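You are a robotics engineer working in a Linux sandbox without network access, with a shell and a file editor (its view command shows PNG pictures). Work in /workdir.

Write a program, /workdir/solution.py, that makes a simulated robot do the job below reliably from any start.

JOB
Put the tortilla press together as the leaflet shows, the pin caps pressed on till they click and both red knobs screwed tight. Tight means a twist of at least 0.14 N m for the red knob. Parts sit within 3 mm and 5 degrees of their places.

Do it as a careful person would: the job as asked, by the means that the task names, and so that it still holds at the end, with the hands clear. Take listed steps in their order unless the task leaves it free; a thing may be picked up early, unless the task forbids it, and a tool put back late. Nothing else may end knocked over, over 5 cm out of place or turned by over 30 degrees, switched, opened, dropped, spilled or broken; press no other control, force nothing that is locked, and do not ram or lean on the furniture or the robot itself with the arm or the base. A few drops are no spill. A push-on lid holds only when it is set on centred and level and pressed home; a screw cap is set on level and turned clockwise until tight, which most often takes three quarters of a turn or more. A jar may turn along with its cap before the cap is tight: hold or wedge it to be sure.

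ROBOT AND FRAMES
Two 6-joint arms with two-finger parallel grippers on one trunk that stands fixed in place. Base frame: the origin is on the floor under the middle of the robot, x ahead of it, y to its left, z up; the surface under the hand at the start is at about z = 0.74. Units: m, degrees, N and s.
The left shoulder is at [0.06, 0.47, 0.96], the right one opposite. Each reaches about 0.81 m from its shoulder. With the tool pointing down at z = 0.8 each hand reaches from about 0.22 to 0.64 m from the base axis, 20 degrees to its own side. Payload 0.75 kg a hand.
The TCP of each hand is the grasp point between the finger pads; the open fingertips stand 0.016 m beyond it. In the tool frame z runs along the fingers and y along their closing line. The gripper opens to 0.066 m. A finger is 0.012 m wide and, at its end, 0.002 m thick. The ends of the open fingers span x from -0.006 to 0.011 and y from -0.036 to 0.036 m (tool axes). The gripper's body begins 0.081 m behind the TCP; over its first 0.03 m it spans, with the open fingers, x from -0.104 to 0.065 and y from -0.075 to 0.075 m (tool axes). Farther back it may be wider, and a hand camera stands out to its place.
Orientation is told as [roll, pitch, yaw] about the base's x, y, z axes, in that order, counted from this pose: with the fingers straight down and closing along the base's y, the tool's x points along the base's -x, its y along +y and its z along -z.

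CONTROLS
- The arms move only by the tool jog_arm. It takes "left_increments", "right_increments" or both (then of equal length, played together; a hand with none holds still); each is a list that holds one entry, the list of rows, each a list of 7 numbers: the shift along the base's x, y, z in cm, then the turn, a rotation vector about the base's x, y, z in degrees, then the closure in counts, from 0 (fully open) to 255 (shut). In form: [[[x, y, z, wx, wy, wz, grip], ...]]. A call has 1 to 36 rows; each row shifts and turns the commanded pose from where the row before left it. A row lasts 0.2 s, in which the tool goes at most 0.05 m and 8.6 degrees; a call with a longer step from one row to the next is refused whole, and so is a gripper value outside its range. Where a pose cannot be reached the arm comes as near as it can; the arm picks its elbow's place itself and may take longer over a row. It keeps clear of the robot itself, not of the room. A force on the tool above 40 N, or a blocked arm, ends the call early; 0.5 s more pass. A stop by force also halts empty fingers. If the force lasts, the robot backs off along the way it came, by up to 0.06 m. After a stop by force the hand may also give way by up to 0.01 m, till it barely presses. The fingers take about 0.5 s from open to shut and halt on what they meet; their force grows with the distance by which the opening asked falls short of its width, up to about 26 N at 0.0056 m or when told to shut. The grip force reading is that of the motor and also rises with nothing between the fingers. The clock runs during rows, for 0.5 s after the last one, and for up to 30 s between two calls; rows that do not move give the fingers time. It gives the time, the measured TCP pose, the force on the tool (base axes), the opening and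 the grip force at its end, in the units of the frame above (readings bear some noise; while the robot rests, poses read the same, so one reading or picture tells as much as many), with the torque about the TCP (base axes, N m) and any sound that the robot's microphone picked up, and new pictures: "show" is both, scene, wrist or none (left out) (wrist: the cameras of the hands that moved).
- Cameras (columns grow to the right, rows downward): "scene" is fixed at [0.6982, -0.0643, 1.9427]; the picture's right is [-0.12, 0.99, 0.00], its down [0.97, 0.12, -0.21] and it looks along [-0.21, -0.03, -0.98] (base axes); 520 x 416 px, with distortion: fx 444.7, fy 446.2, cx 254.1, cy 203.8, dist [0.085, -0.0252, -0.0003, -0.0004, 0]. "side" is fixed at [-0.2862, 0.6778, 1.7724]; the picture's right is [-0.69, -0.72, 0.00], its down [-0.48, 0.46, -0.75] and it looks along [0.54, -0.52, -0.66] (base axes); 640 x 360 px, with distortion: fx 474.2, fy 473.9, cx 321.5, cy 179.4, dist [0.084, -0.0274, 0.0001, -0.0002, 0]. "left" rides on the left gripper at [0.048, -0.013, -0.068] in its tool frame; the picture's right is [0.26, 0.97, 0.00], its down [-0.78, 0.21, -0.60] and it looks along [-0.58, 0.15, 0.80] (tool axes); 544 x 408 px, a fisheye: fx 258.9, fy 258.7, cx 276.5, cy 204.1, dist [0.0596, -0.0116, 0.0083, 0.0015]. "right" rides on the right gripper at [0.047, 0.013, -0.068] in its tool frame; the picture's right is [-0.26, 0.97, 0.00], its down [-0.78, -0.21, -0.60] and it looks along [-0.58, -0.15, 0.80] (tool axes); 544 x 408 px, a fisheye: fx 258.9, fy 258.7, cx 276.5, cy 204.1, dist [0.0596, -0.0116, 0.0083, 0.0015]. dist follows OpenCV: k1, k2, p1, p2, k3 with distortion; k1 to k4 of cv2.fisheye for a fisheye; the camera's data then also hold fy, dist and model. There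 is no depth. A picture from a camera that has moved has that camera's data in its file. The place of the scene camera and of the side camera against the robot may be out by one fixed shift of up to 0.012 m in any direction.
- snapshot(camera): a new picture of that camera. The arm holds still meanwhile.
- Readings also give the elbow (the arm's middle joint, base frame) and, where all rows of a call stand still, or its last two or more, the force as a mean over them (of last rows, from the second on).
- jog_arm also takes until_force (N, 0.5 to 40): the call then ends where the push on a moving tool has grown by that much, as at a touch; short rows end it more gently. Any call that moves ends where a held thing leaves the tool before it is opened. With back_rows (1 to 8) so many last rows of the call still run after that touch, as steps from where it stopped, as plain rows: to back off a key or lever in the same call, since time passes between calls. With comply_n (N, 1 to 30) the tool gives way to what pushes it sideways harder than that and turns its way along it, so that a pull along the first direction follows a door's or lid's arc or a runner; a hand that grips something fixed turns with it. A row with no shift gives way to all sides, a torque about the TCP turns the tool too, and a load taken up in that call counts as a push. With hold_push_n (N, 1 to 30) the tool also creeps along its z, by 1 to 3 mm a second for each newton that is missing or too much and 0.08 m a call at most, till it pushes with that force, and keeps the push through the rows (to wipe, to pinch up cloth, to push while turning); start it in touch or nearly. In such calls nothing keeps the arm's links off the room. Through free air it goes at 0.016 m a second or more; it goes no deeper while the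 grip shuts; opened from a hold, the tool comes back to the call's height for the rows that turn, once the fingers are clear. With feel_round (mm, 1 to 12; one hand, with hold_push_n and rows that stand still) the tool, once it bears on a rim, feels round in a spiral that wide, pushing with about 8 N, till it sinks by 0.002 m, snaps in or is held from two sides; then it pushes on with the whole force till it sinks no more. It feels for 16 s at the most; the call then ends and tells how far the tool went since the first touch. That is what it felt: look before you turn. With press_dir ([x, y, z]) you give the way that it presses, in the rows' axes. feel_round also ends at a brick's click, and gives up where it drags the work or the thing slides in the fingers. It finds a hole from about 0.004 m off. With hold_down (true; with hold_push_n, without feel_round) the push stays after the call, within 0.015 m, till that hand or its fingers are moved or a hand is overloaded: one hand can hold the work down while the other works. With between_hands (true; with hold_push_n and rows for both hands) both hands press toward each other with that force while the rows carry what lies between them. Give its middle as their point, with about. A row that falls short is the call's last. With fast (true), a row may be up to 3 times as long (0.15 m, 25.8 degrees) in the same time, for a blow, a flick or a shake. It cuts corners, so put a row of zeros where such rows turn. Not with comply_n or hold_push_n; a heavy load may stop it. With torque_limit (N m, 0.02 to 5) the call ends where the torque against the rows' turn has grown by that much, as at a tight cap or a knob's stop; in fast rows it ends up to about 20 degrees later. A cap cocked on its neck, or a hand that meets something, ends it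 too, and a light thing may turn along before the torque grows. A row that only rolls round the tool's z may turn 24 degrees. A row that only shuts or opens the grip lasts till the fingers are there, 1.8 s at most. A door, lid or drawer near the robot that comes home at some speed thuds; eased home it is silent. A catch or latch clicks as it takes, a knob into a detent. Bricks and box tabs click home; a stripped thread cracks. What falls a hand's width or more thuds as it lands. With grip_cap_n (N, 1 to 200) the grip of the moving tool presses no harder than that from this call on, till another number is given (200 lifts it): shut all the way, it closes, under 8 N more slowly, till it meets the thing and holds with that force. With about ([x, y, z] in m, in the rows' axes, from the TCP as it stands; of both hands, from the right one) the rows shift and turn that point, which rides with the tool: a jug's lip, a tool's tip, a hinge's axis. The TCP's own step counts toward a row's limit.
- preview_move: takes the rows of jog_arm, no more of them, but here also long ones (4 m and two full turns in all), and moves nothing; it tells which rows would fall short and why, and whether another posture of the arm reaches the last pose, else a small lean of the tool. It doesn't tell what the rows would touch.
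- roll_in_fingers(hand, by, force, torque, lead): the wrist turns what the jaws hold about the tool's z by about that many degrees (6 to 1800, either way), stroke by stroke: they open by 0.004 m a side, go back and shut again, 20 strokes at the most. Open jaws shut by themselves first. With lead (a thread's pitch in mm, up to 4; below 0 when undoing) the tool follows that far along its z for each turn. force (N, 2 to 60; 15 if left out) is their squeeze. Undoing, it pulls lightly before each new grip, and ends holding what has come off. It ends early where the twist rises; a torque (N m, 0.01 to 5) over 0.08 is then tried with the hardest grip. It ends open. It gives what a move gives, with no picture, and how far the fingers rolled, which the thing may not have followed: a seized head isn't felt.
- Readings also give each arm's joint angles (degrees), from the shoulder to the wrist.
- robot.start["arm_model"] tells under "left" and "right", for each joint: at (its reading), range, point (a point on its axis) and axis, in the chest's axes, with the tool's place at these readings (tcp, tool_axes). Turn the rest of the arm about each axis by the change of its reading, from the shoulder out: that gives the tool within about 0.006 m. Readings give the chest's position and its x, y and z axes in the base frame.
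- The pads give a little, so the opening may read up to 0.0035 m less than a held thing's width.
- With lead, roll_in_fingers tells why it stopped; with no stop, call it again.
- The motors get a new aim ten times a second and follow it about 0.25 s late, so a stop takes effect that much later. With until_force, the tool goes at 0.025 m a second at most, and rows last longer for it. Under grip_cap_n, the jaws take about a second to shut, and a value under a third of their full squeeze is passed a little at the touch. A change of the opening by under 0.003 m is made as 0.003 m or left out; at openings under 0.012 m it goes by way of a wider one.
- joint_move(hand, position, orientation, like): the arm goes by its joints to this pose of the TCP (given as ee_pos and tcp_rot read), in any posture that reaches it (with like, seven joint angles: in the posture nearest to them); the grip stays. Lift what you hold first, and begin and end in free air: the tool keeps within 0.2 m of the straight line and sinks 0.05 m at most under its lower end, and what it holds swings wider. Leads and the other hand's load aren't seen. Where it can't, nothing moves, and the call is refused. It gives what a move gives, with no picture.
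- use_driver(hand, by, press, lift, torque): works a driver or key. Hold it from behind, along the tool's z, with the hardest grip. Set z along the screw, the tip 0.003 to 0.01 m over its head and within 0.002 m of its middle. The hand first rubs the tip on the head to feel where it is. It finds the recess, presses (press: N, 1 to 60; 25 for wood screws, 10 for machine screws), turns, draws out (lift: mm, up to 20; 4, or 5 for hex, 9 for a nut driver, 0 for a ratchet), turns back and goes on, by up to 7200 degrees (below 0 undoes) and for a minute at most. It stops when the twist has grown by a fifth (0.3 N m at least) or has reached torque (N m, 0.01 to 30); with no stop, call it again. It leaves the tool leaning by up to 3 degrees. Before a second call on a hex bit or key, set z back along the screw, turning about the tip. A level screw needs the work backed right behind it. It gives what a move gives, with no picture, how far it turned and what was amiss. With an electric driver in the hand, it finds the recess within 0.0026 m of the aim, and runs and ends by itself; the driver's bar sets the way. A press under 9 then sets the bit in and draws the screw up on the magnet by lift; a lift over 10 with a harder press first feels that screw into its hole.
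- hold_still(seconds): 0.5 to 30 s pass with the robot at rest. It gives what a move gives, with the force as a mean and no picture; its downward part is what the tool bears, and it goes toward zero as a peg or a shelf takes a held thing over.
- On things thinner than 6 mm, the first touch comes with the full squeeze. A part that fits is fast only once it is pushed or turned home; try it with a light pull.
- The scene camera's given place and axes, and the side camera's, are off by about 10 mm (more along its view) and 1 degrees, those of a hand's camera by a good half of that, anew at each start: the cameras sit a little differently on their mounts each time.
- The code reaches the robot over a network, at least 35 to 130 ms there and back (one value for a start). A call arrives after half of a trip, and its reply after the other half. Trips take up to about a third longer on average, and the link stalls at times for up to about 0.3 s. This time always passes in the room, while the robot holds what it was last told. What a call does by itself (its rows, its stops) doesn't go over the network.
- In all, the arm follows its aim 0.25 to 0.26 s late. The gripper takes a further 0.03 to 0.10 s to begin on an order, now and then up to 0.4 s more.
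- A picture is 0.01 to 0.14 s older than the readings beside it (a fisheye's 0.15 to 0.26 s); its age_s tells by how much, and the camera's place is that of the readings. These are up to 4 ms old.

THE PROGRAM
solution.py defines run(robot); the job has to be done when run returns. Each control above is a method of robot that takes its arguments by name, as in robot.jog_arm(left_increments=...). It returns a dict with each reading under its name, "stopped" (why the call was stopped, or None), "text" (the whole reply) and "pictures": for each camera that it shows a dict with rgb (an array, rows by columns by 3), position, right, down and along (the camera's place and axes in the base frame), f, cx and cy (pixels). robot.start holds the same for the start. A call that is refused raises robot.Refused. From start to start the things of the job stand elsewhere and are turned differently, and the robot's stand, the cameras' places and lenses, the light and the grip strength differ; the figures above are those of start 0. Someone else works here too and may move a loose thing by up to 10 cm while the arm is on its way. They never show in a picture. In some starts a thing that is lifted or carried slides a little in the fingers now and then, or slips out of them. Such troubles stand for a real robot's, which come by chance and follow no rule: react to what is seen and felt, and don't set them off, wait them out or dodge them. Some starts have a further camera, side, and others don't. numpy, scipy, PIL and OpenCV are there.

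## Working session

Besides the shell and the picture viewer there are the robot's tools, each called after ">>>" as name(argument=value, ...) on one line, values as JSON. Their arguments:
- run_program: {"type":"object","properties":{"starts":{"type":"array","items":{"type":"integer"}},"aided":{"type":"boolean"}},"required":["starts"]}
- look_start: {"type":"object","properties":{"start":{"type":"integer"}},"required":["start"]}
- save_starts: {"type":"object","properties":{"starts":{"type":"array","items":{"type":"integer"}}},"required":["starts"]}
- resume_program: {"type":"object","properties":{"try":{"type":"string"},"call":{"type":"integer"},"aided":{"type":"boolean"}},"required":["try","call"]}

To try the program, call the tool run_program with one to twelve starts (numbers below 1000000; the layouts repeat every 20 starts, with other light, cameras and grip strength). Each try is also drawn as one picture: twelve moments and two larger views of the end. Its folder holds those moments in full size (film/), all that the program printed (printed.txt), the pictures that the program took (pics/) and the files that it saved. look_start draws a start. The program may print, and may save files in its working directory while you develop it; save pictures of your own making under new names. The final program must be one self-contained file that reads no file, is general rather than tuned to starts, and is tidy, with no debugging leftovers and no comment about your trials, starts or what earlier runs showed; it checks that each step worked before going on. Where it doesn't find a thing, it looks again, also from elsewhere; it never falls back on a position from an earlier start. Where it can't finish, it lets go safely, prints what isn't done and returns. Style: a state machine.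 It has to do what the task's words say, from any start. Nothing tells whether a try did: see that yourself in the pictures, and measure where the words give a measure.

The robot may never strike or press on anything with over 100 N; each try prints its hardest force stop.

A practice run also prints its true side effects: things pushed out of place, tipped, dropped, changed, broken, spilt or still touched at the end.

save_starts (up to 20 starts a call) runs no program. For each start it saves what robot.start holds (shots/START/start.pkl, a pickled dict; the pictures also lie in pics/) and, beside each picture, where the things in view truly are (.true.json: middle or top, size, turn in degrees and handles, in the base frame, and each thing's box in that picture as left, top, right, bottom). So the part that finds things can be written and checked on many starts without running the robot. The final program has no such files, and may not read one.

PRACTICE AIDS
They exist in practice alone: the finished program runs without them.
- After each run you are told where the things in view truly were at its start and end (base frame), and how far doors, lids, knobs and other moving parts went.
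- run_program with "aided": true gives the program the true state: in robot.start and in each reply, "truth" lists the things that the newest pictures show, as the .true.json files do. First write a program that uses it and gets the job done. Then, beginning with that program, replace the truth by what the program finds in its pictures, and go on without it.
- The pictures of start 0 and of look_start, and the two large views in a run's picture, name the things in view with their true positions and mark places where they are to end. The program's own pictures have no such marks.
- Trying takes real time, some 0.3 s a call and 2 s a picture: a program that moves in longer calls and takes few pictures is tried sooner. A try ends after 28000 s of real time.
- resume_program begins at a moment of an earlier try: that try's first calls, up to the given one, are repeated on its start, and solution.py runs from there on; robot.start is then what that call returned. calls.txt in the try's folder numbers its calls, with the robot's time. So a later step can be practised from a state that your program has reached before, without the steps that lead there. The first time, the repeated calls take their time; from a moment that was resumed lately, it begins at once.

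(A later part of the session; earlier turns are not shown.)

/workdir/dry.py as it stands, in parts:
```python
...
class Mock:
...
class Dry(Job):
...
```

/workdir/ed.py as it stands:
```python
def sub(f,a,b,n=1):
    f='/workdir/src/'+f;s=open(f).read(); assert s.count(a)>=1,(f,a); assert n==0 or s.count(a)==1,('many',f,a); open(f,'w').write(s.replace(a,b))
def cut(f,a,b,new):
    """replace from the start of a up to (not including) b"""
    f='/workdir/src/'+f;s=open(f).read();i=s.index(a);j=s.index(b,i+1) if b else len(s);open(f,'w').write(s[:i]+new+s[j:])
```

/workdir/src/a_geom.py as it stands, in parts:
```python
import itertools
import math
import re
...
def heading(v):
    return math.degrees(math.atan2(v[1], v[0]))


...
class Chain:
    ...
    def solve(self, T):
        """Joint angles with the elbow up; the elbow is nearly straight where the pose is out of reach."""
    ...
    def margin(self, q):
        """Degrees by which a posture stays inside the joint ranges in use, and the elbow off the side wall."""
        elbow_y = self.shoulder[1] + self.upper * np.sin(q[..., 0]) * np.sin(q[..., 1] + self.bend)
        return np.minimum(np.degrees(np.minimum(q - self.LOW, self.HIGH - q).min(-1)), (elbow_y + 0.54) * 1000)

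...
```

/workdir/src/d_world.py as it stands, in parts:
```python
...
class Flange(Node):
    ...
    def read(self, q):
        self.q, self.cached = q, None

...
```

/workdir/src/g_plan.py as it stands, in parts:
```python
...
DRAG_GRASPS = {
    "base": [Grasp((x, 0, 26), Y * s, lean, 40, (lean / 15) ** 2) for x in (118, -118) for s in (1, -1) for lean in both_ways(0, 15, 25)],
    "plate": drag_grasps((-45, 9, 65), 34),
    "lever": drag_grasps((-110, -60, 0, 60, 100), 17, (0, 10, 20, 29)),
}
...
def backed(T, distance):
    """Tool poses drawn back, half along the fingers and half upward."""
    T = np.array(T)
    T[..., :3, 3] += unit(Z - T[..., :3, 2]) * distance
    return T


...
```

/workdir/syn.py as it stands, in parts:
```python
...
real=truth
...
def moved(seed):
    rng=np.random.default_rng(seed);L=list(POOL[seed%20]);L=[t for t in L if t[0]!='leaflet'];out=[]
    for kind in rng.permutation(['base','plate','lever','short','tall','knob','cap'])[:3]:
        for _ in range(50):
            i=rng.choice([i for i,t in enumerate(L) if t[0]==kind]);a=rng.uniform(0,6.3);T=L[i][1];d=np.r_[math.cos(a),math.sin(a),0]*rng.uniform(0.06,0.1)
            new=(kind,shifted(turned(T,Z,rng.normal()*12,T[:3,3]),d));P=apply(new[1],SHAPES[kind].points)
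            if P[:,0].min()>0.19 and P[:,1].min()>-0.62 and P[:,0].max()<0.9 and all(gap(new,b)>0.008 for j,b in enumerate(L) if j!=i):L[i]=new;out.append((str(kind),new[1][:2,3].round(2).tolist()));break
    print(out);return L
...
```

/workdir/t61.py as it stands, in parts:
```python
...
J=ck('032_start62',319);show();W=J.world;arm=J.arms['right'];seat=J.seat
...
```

```bash
cd /workdir && cat src/a_geom.py | sed -n 8,180p; cat build.py
```

```text
from scipy.spatial.transform import Rotation

# ---------------------------------------------------------------- geometry

TABLE = 0.74
X, Y, Z = np.eye(3)
TOOL_DOWN = np.diag([-1.0, 1.0, -1.0])
norm = np.linalg.norm


def unit(v):
    return v / (norm(v, axis=-1, keepdims=True) + 1e-12)


def rot(vec):
    """Rotation matrix of a rotation vector in radians."""
    return cv2.Rodrigues(np.asarray(vec, float))[0]


def turn(axis, degrees):
    return rot(axis * math.radians(degrees))


def rotvec(R):
    return Rotation.from_matrix(R).as_rotvec()


def frame(p=(0, 0, 0), R=None):
    T = np.eye(4)
    T[:3, 3] = p
    if R is not None:
        T[:3, :3] = R
    return T


def flat(x, y, yaw, z=TABLE):
    return frame((x, y, z), turn(Z, yaw))


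def inv(T):
    return frame(-T[:3, :3].T @ T[:3, 3], T[:3, :3].T)


def apply(T, points):
    return np.asarray(points, float) @ T[:3, :3].T + T[:3, 3]


def shifted(T, d):
    return frame(T[:3, 3] + d, T[:3, :3])


def nudged(T, twist):
    """T shifted by twist[:3] and turned about its own origin by twist[3:]."""
    return frame(T[:3, 3] + twist[:3], rot(twist[3:]) @ T[:3, :3])


def turned(T, axis, degrees, centre):
    """T turned about the line through `centre` along `axis`."""
    R = turn(axis, degrees)
    return frame(centre - R @ centre, R) @ T


def twist_to(A, B):
    return np.r_[B[:3, 3] - A[:3, 3], rotvec(B[:3, :3] @ A[:3, :3].T)]


def angle(A, B):
    return math.degrees(norm(twist_to(A, B)[3:]))


def heading(v):
    return math.degrees(math.atan2(v[1], v[0]))


def wrap(degrees, period=360.0):
    return (degrees + period / 2) % period - period / 2


def tool_axes(yaw, lean=0.0, side_lean=0.0):
    """Fingers down, then leaning toward the heading `yaw` and to the left of it."""
    return turn(Z, yaw) @ turn(X, side_lean) @ turn(Y, -lean) @ TOOL_DOWN


def spin(axis, angles):
    """Rotation matrices about the coordinate axis number `axis`, for any array of angles in radians."""
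    R = np.zeros(np.shape(angles) + (3, 3))
    i, j = (axis + 1) % 3, (axis + 2) % 3
    R[..., axis, axis] = 1
    R[..., i, i] = R[..., j, j] = np.cos(angles)
    R[..., j, i] = np.sin(angles)
    R[..., i, j] = -R[..., j, i]
    return R


class Chain:
    """Kinematics of one arm: waist, shoulder, elbow and a spherical wrist. Takes arrays of postures, in radians."""

    LOW, HIGH = np.radians([-130, -70, 24, -160, 12, -165]), np.radians([130, 65, 160, 160, 118, 165])
    STIFFNESS = np.array([62, 280, 150, 115, 140, 100])

    def __init__(self, model, chest):
        points = np.array(model["point"])[[0, 1, 3, 4, 5, 6]] + chest
        mirror = np.sign(model["axis"][0][2])
        self.signs = np.array([mirror, 1, 1, mirror, 1, mirror])
        self.shoulder = points[1]
        upper = points[2] - points[1]
        self.upper = norm(upper)
        reach = upper[:2] @ unit(points[4, :2] - points[1, :2])
        self.bend = math.atan2(reach, upper[2]) - math.radians(model["at"][1])
        self.fore = norm(points[4] - points[2])
        self.hand = norm(np.array(model["tcp"]) + chest - points[4])

    def read(self, angles, tool):
        """The posture that best agrees with the rounded readings of the joints and of the tool."""
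        q = np.radians(np.array(angles)[[0, 1, 3, 4, 5, 6]]) * self.signs
        weights = np.array([6, 6, 6, 1, 1, 1])
        J = self.jacobian(q, tool[:3, 3]) * weights[:, None]
        return q + np.linalg.solve(J.T @ J + np.eye(6), J.T @ (twist_to(self.pose(q), tool) * weights))

    def links(self, q):
        """Tool pose, elbow and wrist."""
        waist = spin(2, q[..., 0])
        elbow = self.shoulder + (waist @ spin(1, q[..., 1] + self.bend))[..., 2] * self.upper
        forearm = waist @ spin(1, q[..., 1] + q[..., 2])
        wrist = elbow + forearm[..., 2] * self.fore
        T = np.tile(np.eye(4), q.shape[:-1] + (1, 1))
        T[..., :3, :3] = forearm @ spin(2, q[..., 3]) @ spin(1, q[..., 4]) @ spin(2, q[..., 5])
        T[..., :3, 3] = wrist + T[..., :3, 2] * self.hand
        return T, elbow, wrist

    def pose(self, q):
        return self.links(q)[0]

    def jacobian(self, q, point):
        T, elbow, wrist = self.links(q)
        across, forearm = spin(2, q[0])[:, 1], unit(wrist - elbow)
        axes = np.array([Z, across, across, forearm, rot(forearm * q[3]) @ across, T[:3, 2]])
        arms = point - np.array([self.shoulder, self.shoulder, elbow, wrist, wrist, wrist])
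        return np.vstack([np.cross(axes, arms).T, axes.T])

    def solve(self, T):
        """Joint angles with the elbow up; the elbow is nearly straight where the pose is out of reach."""
        w = T[..., :3, 3] - T[..., :3, 2] * self.hand - self.shoulder
        cos = np.clip((np.sum(w * w, -1) - self.upper ** 2 - self.fore ** 2) / (2 * self.upper * self.fore), -1, 0.995)
        knee = np.arccos(cos)
        rise = np.arctan2(self.fore * np.sin(knee), self.upper + self.fore * cos)
        q1, q3 = np.arctan2(w[..., 1], w[..., 0]), knee + self.bend
        q2 = np.arctan2(np.hypot(w[..., 0], w[..., 1]), w[..., 2]) - rise - self.bend
        W = np.swapaxes(spin(2, q1) @ spin(1, q2 + q3), -1, -2) @ T[..., :3, :3]
        return np.stack([q1, q2, q3, np.arctan2(W[..., 1, 2], W[..., 0, 2]), np.arccos(np.clip(W[..., 2, 2], -1, 1)),
                         np.arctan2(W[..., 2, 1], -W[..., 2, 0])], -1)

    def margin(self, q):
        """Degrees by which a posture stays inside the joint ranges in use, and the elbow off the side wall."""
        elbow_y = self.shoulder[1] + self.upper * np.sin(q[..., 0]) * np.sin(q[..., 1] + self.bend)
        return np.minimum(np.degrees(np.minimum(q - self.LOW, self.HIGH - q).min(-1)), (elbow_y + 0.54) * 1000)

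    def moment(self, q, load):
        """Torque on the shoulder while the hand carries the plate with its middle at `load` in the tool's frame."""
        T, _, wrist = self.links(q)
        middle = T[..., :3, 3] + np.einsum("...ij,...j->...i", T[..., :3, :3], load)
        ahead = spin(2, q[..., 0])[..., 0]
        return np.sum((16.9 * (wrist - self.shoulder) + 10.5 * (middle - self.shoulder)) * ahead, -1) + 1.2

    def droop(self, q):
        """How far the joints give under the arm's weight, and half the width of their friction bands."""
        forearm = self.fore * math.sin(q[1] + q[2])
        reach = self.upper * math.sin(q[1] + self.bend) + forearm
        return (np.radians([0, 2.3 * reach, 2.0 * forearm, 0, 0.15, -0.1]),
                np.radians([0.16, 0.25 + 1.15 * abs(reach), 0.42, 0.17, 0.2, 0.17]))


import glob,sys
final='final' in sys.argv
s=''.join(open(f).read() for f in sorted(glob.glob('/workdir/src/[a-z]_*.py')))
if final: s=''.join(l for l in s.splitlines(True) if not l.rstrip().endswith('#D'))
else: s+=open('/workdir/src/dev_log.py').read()
compile(s,'solution.py','exec');open('/workdir/solution.py','w').write(s);print(len(s.splitlines()),'lines')
```

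```bash
cd /workdir && export OMP_NUM_THREADS=1 && head -1 /tmp/syn.txt; python3 - <<'EOF'
__name__='x';exec(open('/workdir/syn.py').read())
L=moved(100);T=[T for k,T in L if k=='lever'][0];print(T[:3,3],heading(T[:3,0]))
print([ (T[:2,3].round(2).tolist(),round(heading(T[:3,0]))) for s in range(20) for k,T in real(s) if k=='lever'])
R=Mock(0);J=Dry(R);c=J.world.chains['left']
m=[(c.margin(c.solve(np.array([T@g.tool,backed(T@g.tool,0.055)]))).round(0),g.point) for g in DRAG_GRASPS['lever']];m.sort(key=lambda x:-x[0].min());print(m[:4])
EOF
```

```text
[('lever', [0.77, 0.3]), ('plate', [0.78, -0.48]), ('knob', [0.54, -0.51])]
[('lever', [0.77, 0.3]), ('plate', [0.78, -0.48]), ('knob', [0.54, -0.51])]
[0.77 0.3  0.74] -106.58253207867459
[([0.68, 0.31], -115), ([0.62, 0.24], -90), ([0.54, 0.18], -8), ([0.63, 0.14], -91), ([0.66, 0.3], -90), ([0.62, 0.24], -99), ([0.65, 0.36], 92), ([0.69, 0.29], -171), ([0.66, 0.23], 91), ([0.65, 0.26], -98), ([0.63, 0.18], -94), ([0.61, 0.3], 78), ([0.61, 0.19], 180), ([0.7, 0.25], 171), ([0.71, 0.32], -130), ([0.69, 0.27], 158), ([0.59, 0.17], 180), ([0.64, 0.12], 91), ([0.69, 0.22], -160), ([0.61, 0.31], -90)]
[(array([-10.,  -7.]), array([-0.11,  0.  ,  0.02])), (array([-10.,  -7.]), array([-0.11,  0.  ,  0.02])), (array([-10.,  -7.]), array([-0.06,  0.  ,  0.02])), (array([-10.,  -7.]), array([-0.06,  0.  ,  0.02]))]
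```

```bash
cd /workdir && cat src/c_vision.py; sed -n 1,66p src/d_world.py
```

```text
# ---------------------------------------------------------------- pictures

def ramp(value, low, high):
    return np.clip((value - low) / (high - low), 0, 1)


def sample(image, uv):
    uv = uv.astype(np.float32)
    return cv2.remap(image, uv[..., 0], uv[..., 1], cv2.INTER_LINEAR, borderMode=cv2.BORDER_CONSTANT)


class Picture:
    """One camera picture with the robot's state at that time. Colours are judged against the tablecloth's."""

    def __init__(self, camera, data, state, tone=None):
        self.camera, self.state = camera, state
        self.focal, self.centre = np.float32([[data["f"], data["fy"]], [data["cx"], data["cy"]]])
        self.dist, self.fisheye = data["dist"], data["model"] == "fisheye"
        self.raw = data["rgb"]
        self.size = np.array(self.raw.shape[1::-1])
        self.tone, self.maps = tone, None

    def develop(self):
        """Work out the smoothed picture and how much each pixel looks like each colour."""
        if self.maps:
            return
        rgb = cv2.GaussianBlur(self.raw.astype(np.float32), (0, 0), 0.65)
        log = np.log(rgb + 6)
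        red, yellow = log[..., 0] - log[..., 1], log[..., 1] - log[..., 2]
        if self.tone is None:
            cloth = (red < 0.02) & (yellow < 0.1) & (rgb[..., 1] > 70)
        else:
            cloth = (np.abs(red - self.tone[0]) < 0.07) & (np.abs(yellow - self.tone[1]) < 0.09) & (rgb[..., 1] > 70)
        if cloth.sum() > (50 if self.tone is None else 8000):
            self.tone = [float(np.median(v[cloth])) for v in (red, yellow, rgb[..., 1])]
        self.tone = self.tone or [-0.15, -0.08, 170.0]
        red, yellow, light = red - self.tone[0], yellow - self.tone[1], rgb.max(2) / self.tone[2]
        lit = ramp(light, 0.07, 0.14)
        scarlet = ramp(red - 0.8 * np.maximum(yellow - 0.2, 0), 0.6, 0.85) * lit
        green = ramp(yellow - 2 * red, 0.35, 0.6) * ramp(-red, -0.06, 0.06) * lit
        warmth = red + 0.3 * np.minimum(yellow, red) - 0.14 * ramp(-light, -0.45, -0.25)
        wood = ramp(warmth, 0.24, 0.37) * (1 - ramp(red, 0.9, 1.1)) * lit
        paper = ramp(red, 0.09, 0.15) * ramp(-red, -0.34, -0.27) * ramp(-yellow, -0.33, -0.26) * ramp(light, 0.55, 0.7)
        cloth = ramp(-red, -0.2, -0.1) * (1 - green) * ramp(light, 0.25, 0.4)
        self.maps = [wood, scarlet, green, paper, np.ones_like(wood), cloth]
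        self.rgb = rgb * (170 / self.tone[2])
        dim = 0.45 * ramp(-light, -0.3, -0.2)
        glossy = [np.maximum(m, cv2.dilate(m, np.ones((9, 9))) * (1 - cloth) * 0.7) for m in (scarlet, green)]
        brown = np.maximum(wood, 0.7 * ramp(red, 0.2, 0.3) * ramp(-red, -1.1, -0.9) * ramp(light, 0.15, 0.25))
        self.insides = [np.maximum(m, dim * (1 - cloth)) for m in (brown, *glossy)] + self.maps[PAPER:]
        self.valid = np.zeros_like(wood)
        self.valid[2:-2, 2:-2] = 1
        if self.fisheye:
            rows, columns = np.indices(wood.shape)
            self.valid *= np.hypot(columns - self.centre[0], rows - self.centre[1]) < 0.525 * self.size[0]

    def project(self, points):
        """Pixels of points given in the camera's frame."""
        x, y, z = points[..., 0], points[..., 1], points[..., 2]
        k, r = self.dist, np.hypot(x, y) + 1e-9
        if self.fisheye:
            t = np.minimum(np.arctan2(r, z), 1.7)
            s = t * t
            gain = t * (1 + s * (k[0] + s * (k[1] + s * (k[2] + s * k[3])))) / r
        else:
            t = np.minimum(r / np.maximum(z, 1e-3), 1.2)
            gain = t * (1 + t * t * (k[0] + t * t * k[1])) / r
        return points[..., :2] * gain[..., None] * self.focal + self.centre

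    def shows(self, uv):
        inside = np.all((uv > 2) & (uv < self.size - 3), -1)
        return inside & (norm(uv - self.centre, axis=-1) < 0.52 * self.size[0]) if self.fisheye else inside

    def silhouette(self, shape, C):
        mask = np.zeros(self.raw.shape[:2], np.uint8)
        for piece in shape.pieces:
            if len(piece) < 40:
                piece = np.vstack([(piece[:, None] * w + piece * (1 - w)).reshape(-1, 3) for w in (0.25, 0.5)])
            uv = self.project(apply(C, piece)).astype(np.float32)
            if not np.all(np.abs(uv - self.size / 2) < self.size * 0.62, 1).any():
                continue
            cv2.fillConvexPoly(mask, np.round(cv2.convexHull(uv) * 8).astype(np.int32), 1, shift=3)
        return mask


def cast_all(scene, rays):
    """Distance to the first of the (shape, pose) pairs that each ray from the camera meets, and its index."""
    best, who = np.full(len(rays), np.inf), np.full(len(rays), -1)
    for k, (shape, C) in enumerate(scene):
        to = apply(C, shape.bound[:3])
        near = np.flatnonzero(to @ to - np.maximum(rays @ to, 0) ** 2 < shape.bound[3] ** 2)
        if len(near):
            t = shape.cast(-C[:3, 3] @ C[:3, :3], rays[near] @ C[:3, :3])
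            closer = t < best[near]
            best[near[closer]], who[near[closer]] = t[closer], k
    return best, who


class Edges:
    """The edges of a shape that should show in a picture, each with the brightness steps found across it."""

    def __init__(self, picture, shape, C, others, spacing=3.0, limit=450):
        self.picture, self.shape = picture, shape
        origin = -C[:3, 3] @ C[:3, :3]
        sight = shape.P - origin
        far = norm(sight, axis=1)
        sight /= far[:, None]
        a, b = np.sum(sight * shape.A, 1), np.sum(sight * shape.B, 1)
        rim = (a < 0) != (b < 0)
        length = picture.focal[0] * shape.step / far * np.sqrt(np.maximum(1 - np.sum(sight * shape.T, 1) ** 2, 0))
        use = (rim | ((np.maximum(a, b) < -0.12) & ~shape.smooth)) & (shape.rank < length / spacing)
        use[use] = picture.shows(picture.project(apply(C, shape.P[use])))
        use = np.flatnonzero(use)
        use = np.sort(use[np.argsort(shape.rank[use] / length[use])[:2 * limit]])
        out = unit(shape.A[use] + shape.B[use])
        along = np.where(shape.smooth[use, None], unit(np.cross(out, sight[use])), shape.T[use])
        side = unit(np.cross(along, sight[use]))
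        side *= np.where(np.sum(side * out, 1) < 0, -1, 1)[:, None]
        points, side = apply(C, shape.P[use]), side @ C[:3, :3].T
        pixel = far[use, None] / picture.focal[0]
        clear = shape.cast(origin, unit(shape.P[use] + 2e-4 * out - origin)) > far[use] - 5e-4
        scene = [(shape, C)] + others
        outer, behind = cast_all(scene, unit(points + 1.5 * pixel * side))
        inner = cast_all(others, unit(points - 1.5 * pixel * side))[0]
        keep = clear & (inner > far[use] - 0.001) & ((outer > far[use] - 0.002) | (behind == 0))
        keep &= np.cumsum(keep) * 0.618034 % 1 < limit / max(keep.sum(), 1)
        alike = np.array([s.material == shape.material for s, _ in scene] + [False])
        self.index, self.side = use[keep], side[keep]
        self.points, self.rim = shape.P[self.index], rim[self.index]
        self.colour, self.mark = shape.colour[self.index], shape.mark[self.index]
        self.free = self.rim & (behind[keep] < 0) & ~self.mark
        self.strong = self.rim & ~self.mark & (~alike[behind[keep]] | (self.colour != WOOD) & (behind[keep] > 0))
        self.along = along[keep] @ C[:3, :3].T
        self.count = len(self.index)

    def linearise(self, C):
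        points = apply(C, self.points)
        uv = self.picture.project(points)
        slope = np.stack([(self.picture.project(points + 1e-6 * e) - uv) * 1e6 for e in np.eye(3)], 2)
        tangent = unit(np.einsum("nij,nj->ni", slope, self.along))
        normal = np.c_[-tangent[:, 1], tangent[:, 0]]
        normal *= np.where(np.einsum("ni,nij,nj->n", normal, slope, self.side) < 0, -1, 1)[:, None]
        push = np.einsum("ni,nij->nj", normal, slope)
        self.uv, self.normal, self.tangent = uv, normal, tangent
        self.J = np.c_[push, np.cross(points - C[:3, 3], push)]

    def scan(self, reach, keep=4):
        """Find the likeliest steps within `reach` pixels to either side of each edge point."""
        picture = self.picture
        step = 0.5 if reach < 12 else 1.0
        offsets = np.arange(-math.ceil(reach) - 4, math.ceil(reach) + 4.01, step)
        grid = self.uv[:, None] + offsets[None, :, None] * self.normal[:, None]
        rgb = sum(sample(picture.rgb, grid + k * self.tangent[:, None]) for k in (-1.2, 0, 1.2)) / 3
        own = np.zeros(grid.shape[:2], np.float32)
        for colour in np.unique(self.colour):
            own[self.colour == colour] = sample(picture.insides[colour], grid[self.colour == colour])
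        cloth, valid = sample(picture.maps[CLOTH], grid), sample(picture.valid, grid)
        one = round(1 / step)

        def at(values, shift):
            return values[:, 3 * one + shift:values.shape[1] - 3 * one + shift]

        def change(shift):
            after, before = at(rgb, shift + one), at(rgb, shift - one)
            return norm(after - before, axis=2), after + before

        (left, _), (rise, level), (right, _) = change(-1), change(0), change(1)
        contrast = rise / np.sqrt(ramp(level.mean(2), -20, 240))
        inside = np.maximum(at(own, -2 * one), at(own, -3 * one))
        plausible = np.where(self.mark[:, None], 1, 0.1 + 0.9 * np.where(self.rim[:, None], inside,
                                                                         np.maximum(inside, at(own, 2 * one))))
        outside = np.maximum(at(cloth, 2 * one), at(cloth, 3 * one))
        weight = np.where(self.free[:, None], 0.45 + 0.55 * outside, np.where(self.strong, 0.8, 0.5)[:, None])
        weight = weight * plausible * ramp(contrast, 5, 24) * (rise >= np.maximum(left, right)) * (at(valid, 0) > 0.99)
        best = np.argsort(-weight, axis=1)[:, :keep]
        left, rise, right, self.weight = (np.take_along_axis(v, best, 1) for v in (left, rise, right, weight))
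        shift = np.clip((left - right) / np.minimum(left - 2 * rise + right, -1e-6) / 2, -0.5, 0.5)
        self.offset = offsets[best + 3 * one] + shift * step
        middle = len(offsets) // 2
        self.seen = valid[:, middle] > 0.99
        self.lit = 0.2 + 0.8 * ramp(rgb[:, middle - 3 * one:middle + 3 * one].max((1, 2)), 55, 100)

    def search(self, cover, reach, rng):
        """The twist within the given covariance that lays the edges on the most steps."""
        root = np.linalg.cholesky(cover + 1e-14 * np.eye(6))
        thin = slice(None, None, 1 + self.count // 160)
        G, offset, weight = self.J[thin] @ root, self.offset[thin], self.weight[thin]
        values, axes = np.linalg.eigh(G.T @ G / len(G))
        tries, blur = rng.normal(size=(1200, 6)) * 1.3, max(reach / 5, 0.8)
        tries[0] = 0
        while True:
            bins = np.arange(-reach - blur, reach + 1.5 * blur, blur / 2)
            table = (weight[:, None] * np.exp(-0.5 * ((bins[:, None] - offset[:, None]) / blur) ** 2)).max(2)
            table[:, [0, -1]] = 0
            cells = np.clip(np.rint((tries @ G.T - bins[0]) / (blur / 2)), 0, len(bins) - 1).astype(int)
            score = table[np.arange(len(G)), cells].mean(1) - 0.004 * np.sum(tries * tries, 1)
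            elite = tries[np.argsort(-score)[:12]]
            if blur < 0.85:
                return root @ elite[0]
            scale = np.minimum(0.6 * blur / np.sqrt(np.maximum(values, 1e-9)), 0.7)
            tries = np.vstack([elite, np.repeat(elite, 50, 0) + (rng.normal(size=(600, 6)) * scale) @ axes.T])
            blur = max(blur * 0.65, 0.8)

    def settle(self, start, cover, before):
        """Robust least squares from the twist `start`; `before` is how far the pose has left its prior already."""
        prior, d = np.linalg.inv(cover + 1e-14 * np.eye(6)), start
        J = np.c_[self.J, self.rim]
        for width in (1.6, 1.2, 1.0, 0.9):
            miss = self.offset - (self.J @ d)[:, None]
            fit = self.weight / (1 + (miss / width) ** 2) ** 2
            pick = np.argmax(fit, 1)[:, None]
            self.miss, w, self.found = (np.take_along_axis(v, pick, 1)[:, 0] for v in (miss, fit, self.weight))
            w = w * 5 / max(1, w.sum() / 40)
            H, g = J.T @ (w[:, None] * J), J.T @ (w * self.miss)
            swell = H[:6, 6] / (H[6, 6] + 1 / 0.25 ** 2)
            H, g = H[:6, :6] - np.outer(swell, H[6, :6]), g[:6] - swell * g[6]
            move = np.linalg.solve(H + prior, g - prior @ (before + d))
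            d, g = d + move, g - H @ move
        self.H, self.g = H, g
        self.good = (np.abs(self.miss) < 1.1) * ramp(self.found, 0.1, 0.4)
        judged = self.strong & self.seen
        self.support = float(np.maximum(self.good, self.lit)[judged].sum())
        self.quality = float(self.good[judged].sum() / max(self.support, 1))
        across = self.normal * (self.good * judged)[:, None]
        self.cornered = np.linalg.eigvalsh(across.T @ across)[0] > 4
        self.score = float(np.sum((self.good - 0.5) * self.seen * np.where(self.strong, 1, 0.5)))
        return d


def fit_shape(picture, shape, C, cover, others, rng):
    """Fit a shape's pose C in the camera's frame, known within `cover`. Returns the pose and its edges, or None."""
    start, edges = C, None
    for attempt in range(4):
        edges = Edges(picture, shape, C, others)
        if edges.strong.sum() < 8:
            return None
        edges.linearise(C)
        scatter = math.sqrt(np.percentile(np.einsum("ni,ij,nj->n", edges.J, cover, edges.J), 85))
        reach = min(3 * scatter + 1.5, 70) if attempt == 0 else min(3 * scatter + 1.5, 2.5 + 0.25 * moved)
        edges.scan(reach, 4 if reach < 15 else 7)
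        shrink = min(1.0, reach / (3 * scatter)) ** 2
        guess = edges.search(cover * shrink, reach, rng) if reach > 3 else np.zeros(6)
        d = edges.settle(guess, cover, twist_to(start, C))
        C, moved = nudged(C, d), np.percentile(np.abs(edges.J @ d), 90)
        if moved < 2.5:
            break
    return C, edges


def mark_contrast(picture, shape, C, scene):
    """How clearly the shape's holes look dark and its studs grey, summed over those in view. A cap's closed end
    in the place of its hole counts against it."""
    total = 0.0
    marks = [(centre, normal, 2.8, 9.0, True) for centre, normal, _, _ in shape.holes]
    marks += [(np.append(v.mean(0)[:2], v[:, 2].min() + 0.002) * 1000, Z, 1.0, 8.0, False)
              for v, colour in zip(shape.pieces, shape.colours) if colour == OTHER and v[:, 2].min() > 0.015]
    for centre, normal, inner, outer, hole in marks:
        ring = unit(lathe([(0, 1)], int(np.argmax(np.abs(normal))), sides=8))
        points = apply(C, (centre + np.vstack([ring * inner, ring * outer])) / 1000)
        far, uv = norm(points, axis=1), picture.project(points)
        facing = -unit(points[0]) @ C[:3, :3] @ normal
        pixels = picture.focal[0] * (0.007 * facing if hole else 0.004) / far[0]
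        if pixels > 2 and picture.shows(uv).all() and (cast_all(scene, unit(points))[0] > far - 0.003).all():
            rgb = sample(picture.rgb, uv[None])[0] + 10
            value = rgb.max(1) if hole else rgb[:, 0] / rgb[:, 2]
            contrast = 1 - value[:8].mean() / np.median(value[8:])
            MARKS.append((hole, pixels, contrast))  #D
            total += min(pixels / 5, 1) * (2 * contrast - 0.5 if shape.material == "green" else contrast)
    return total


# ---------------------------------------------------------------- what is where

def sigmas(mm, degrees):
    return np.r_[np.broadcast_to(mm, 3) / 1000, np.radians(np.broadcast_to(degrees, 3))]


def cross_matrix(v):
    return np.array([[0, -v[2], v[1]], [v[2], 0, -v[0]], [-v[1], v[0], 0]])


def about(point, origin, sigma):
    """Covariance at a frame's origin of shifts, and of turns about another point."""
    A = np.block([[np.eye(3), cross_matrix(point - origin)], [np.zeros((3, 3)), np.eye(3)]]) * sigma
    return A @ A.T


SIDES = ("left", "right")
STATES = 6 * 26
JOINT_OFFSETS = np.radians([1.0, 0.6, 0.7, 2.8, 2.0, 3.0])
HAND_PLAY = sigmas(0.5, 0.2)
TABLE_PLAY = sigmas((5, 5, 0.05), (0.05, 0.05, 5))


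class Node:
    """A frame with an uncertain pose in its parent's frame; it owns six states of the filter."""

    def __init__(self, slot, parent, local):
        self.states, self.parent, self.local = slice(6 * slot, 6 * slot + 6), parent, local

    def pose(self):
        return self.parent.pose() @ self.local if self.parent else self.local

    def correct(self, local, change):
        self.local = nudged(local, change)

    def jacobian(self, point):
        J = self.parent.jacobian(point) if self.parent else np.zeros((6, STATES))
        R = self.parent.pose()[:3, :3] if self.parent else np.eye(3)
        lever = cross_matrix(self.pose()[:3, 3] - point)
        J[:, self.states] = np.block([[R, lever @ R], [np.zeros((3, 3)), R]])
        return J


class Flange(Node):
    """The tool where the joint readings and their unknown offsets put it."""

    def __init__(self, slot, chain):
        super().__init__(slot, None, np.zeros(6))
        self.chain, self.q, self.cached = chain, None, None

    def read(self, q):
        self.q, self.cached = q, None

    def pose(self):
        if self.cached is None:
            self.cached = self.chain.pose(self.q + self.local)
        return self.cached

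    def correct(self, local, change):
        self.local, self.cached = local + change, None

    def jacobian(self, point):
        J = np.zeros((6, STATES))
        J[:, self.states] = self.chain.jacobian(self.q + self.local, point)
        return J
```

```bash
cd /workdir && export OMP_NUM_THREADS=1 && python3 - <<'EOF'
exec(open('ed.py').read())
sub('a_geom.py','import itertools\n','''"""Puts the tortilla press together in the leaflet's order: uprights, plate, pin, cap, lever, pin, cap, knobs.

The parts are found and followed by fitting their shapes to the camera pictures; one Kalman filter holds their poses
along with the offsets of the arms and cameras. Job is the state machine: after each move it takes stock of what is
where, and chooses the next one.
"""
import itertools
''')
EOF
python3 build.py && (timeout 570 python3 dry.py 20 21 22 23 25 27 31 34 36 38 28 37 | grep -v "put together" | cut -c1-60)
```

```text
2988 lines
20 sim 1719 pics 328 cpu 24 surve (short l*) (DRAG base l) (
21 sim 1697 pics 326 cpu 21 surve (DRAG base r) (short r) (s
22 sim 1661 pics 322 cpu 20 surve (knob l*) (knob r*) (DRAG 
23 sim 1709 pics 326 cpu 22 surve (short r*) (tall l*) (tall
25 sim 1651 pics 322 cpu 22 surve (DRAG base r) (short r) (s
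27 sim 1662 pics 320 cpu 22 surve (short r*) (tall l*) (DRAG
31 sim 1612 pics 314 cpu 20 surve (tall l*) (DRAG base r) (s
34 sim 1626 pics 312 cpu 22 surve (DRAG base r) (short r) (s
36 sim 1637 pics 316 cpu 21 surve (tall l*) (tall l*) (DRAG 
38 sim 1634 pics 316 cpu 21 surve (knob l*) (tall l*) (DRAG 
28 sim 1637 pics 320 cpu 20 surve (short r*) (tall l*) (DRAG
37 sim 1624 pics 312 cpu 22 surve (tall l*) (DRAG base l) (s
```

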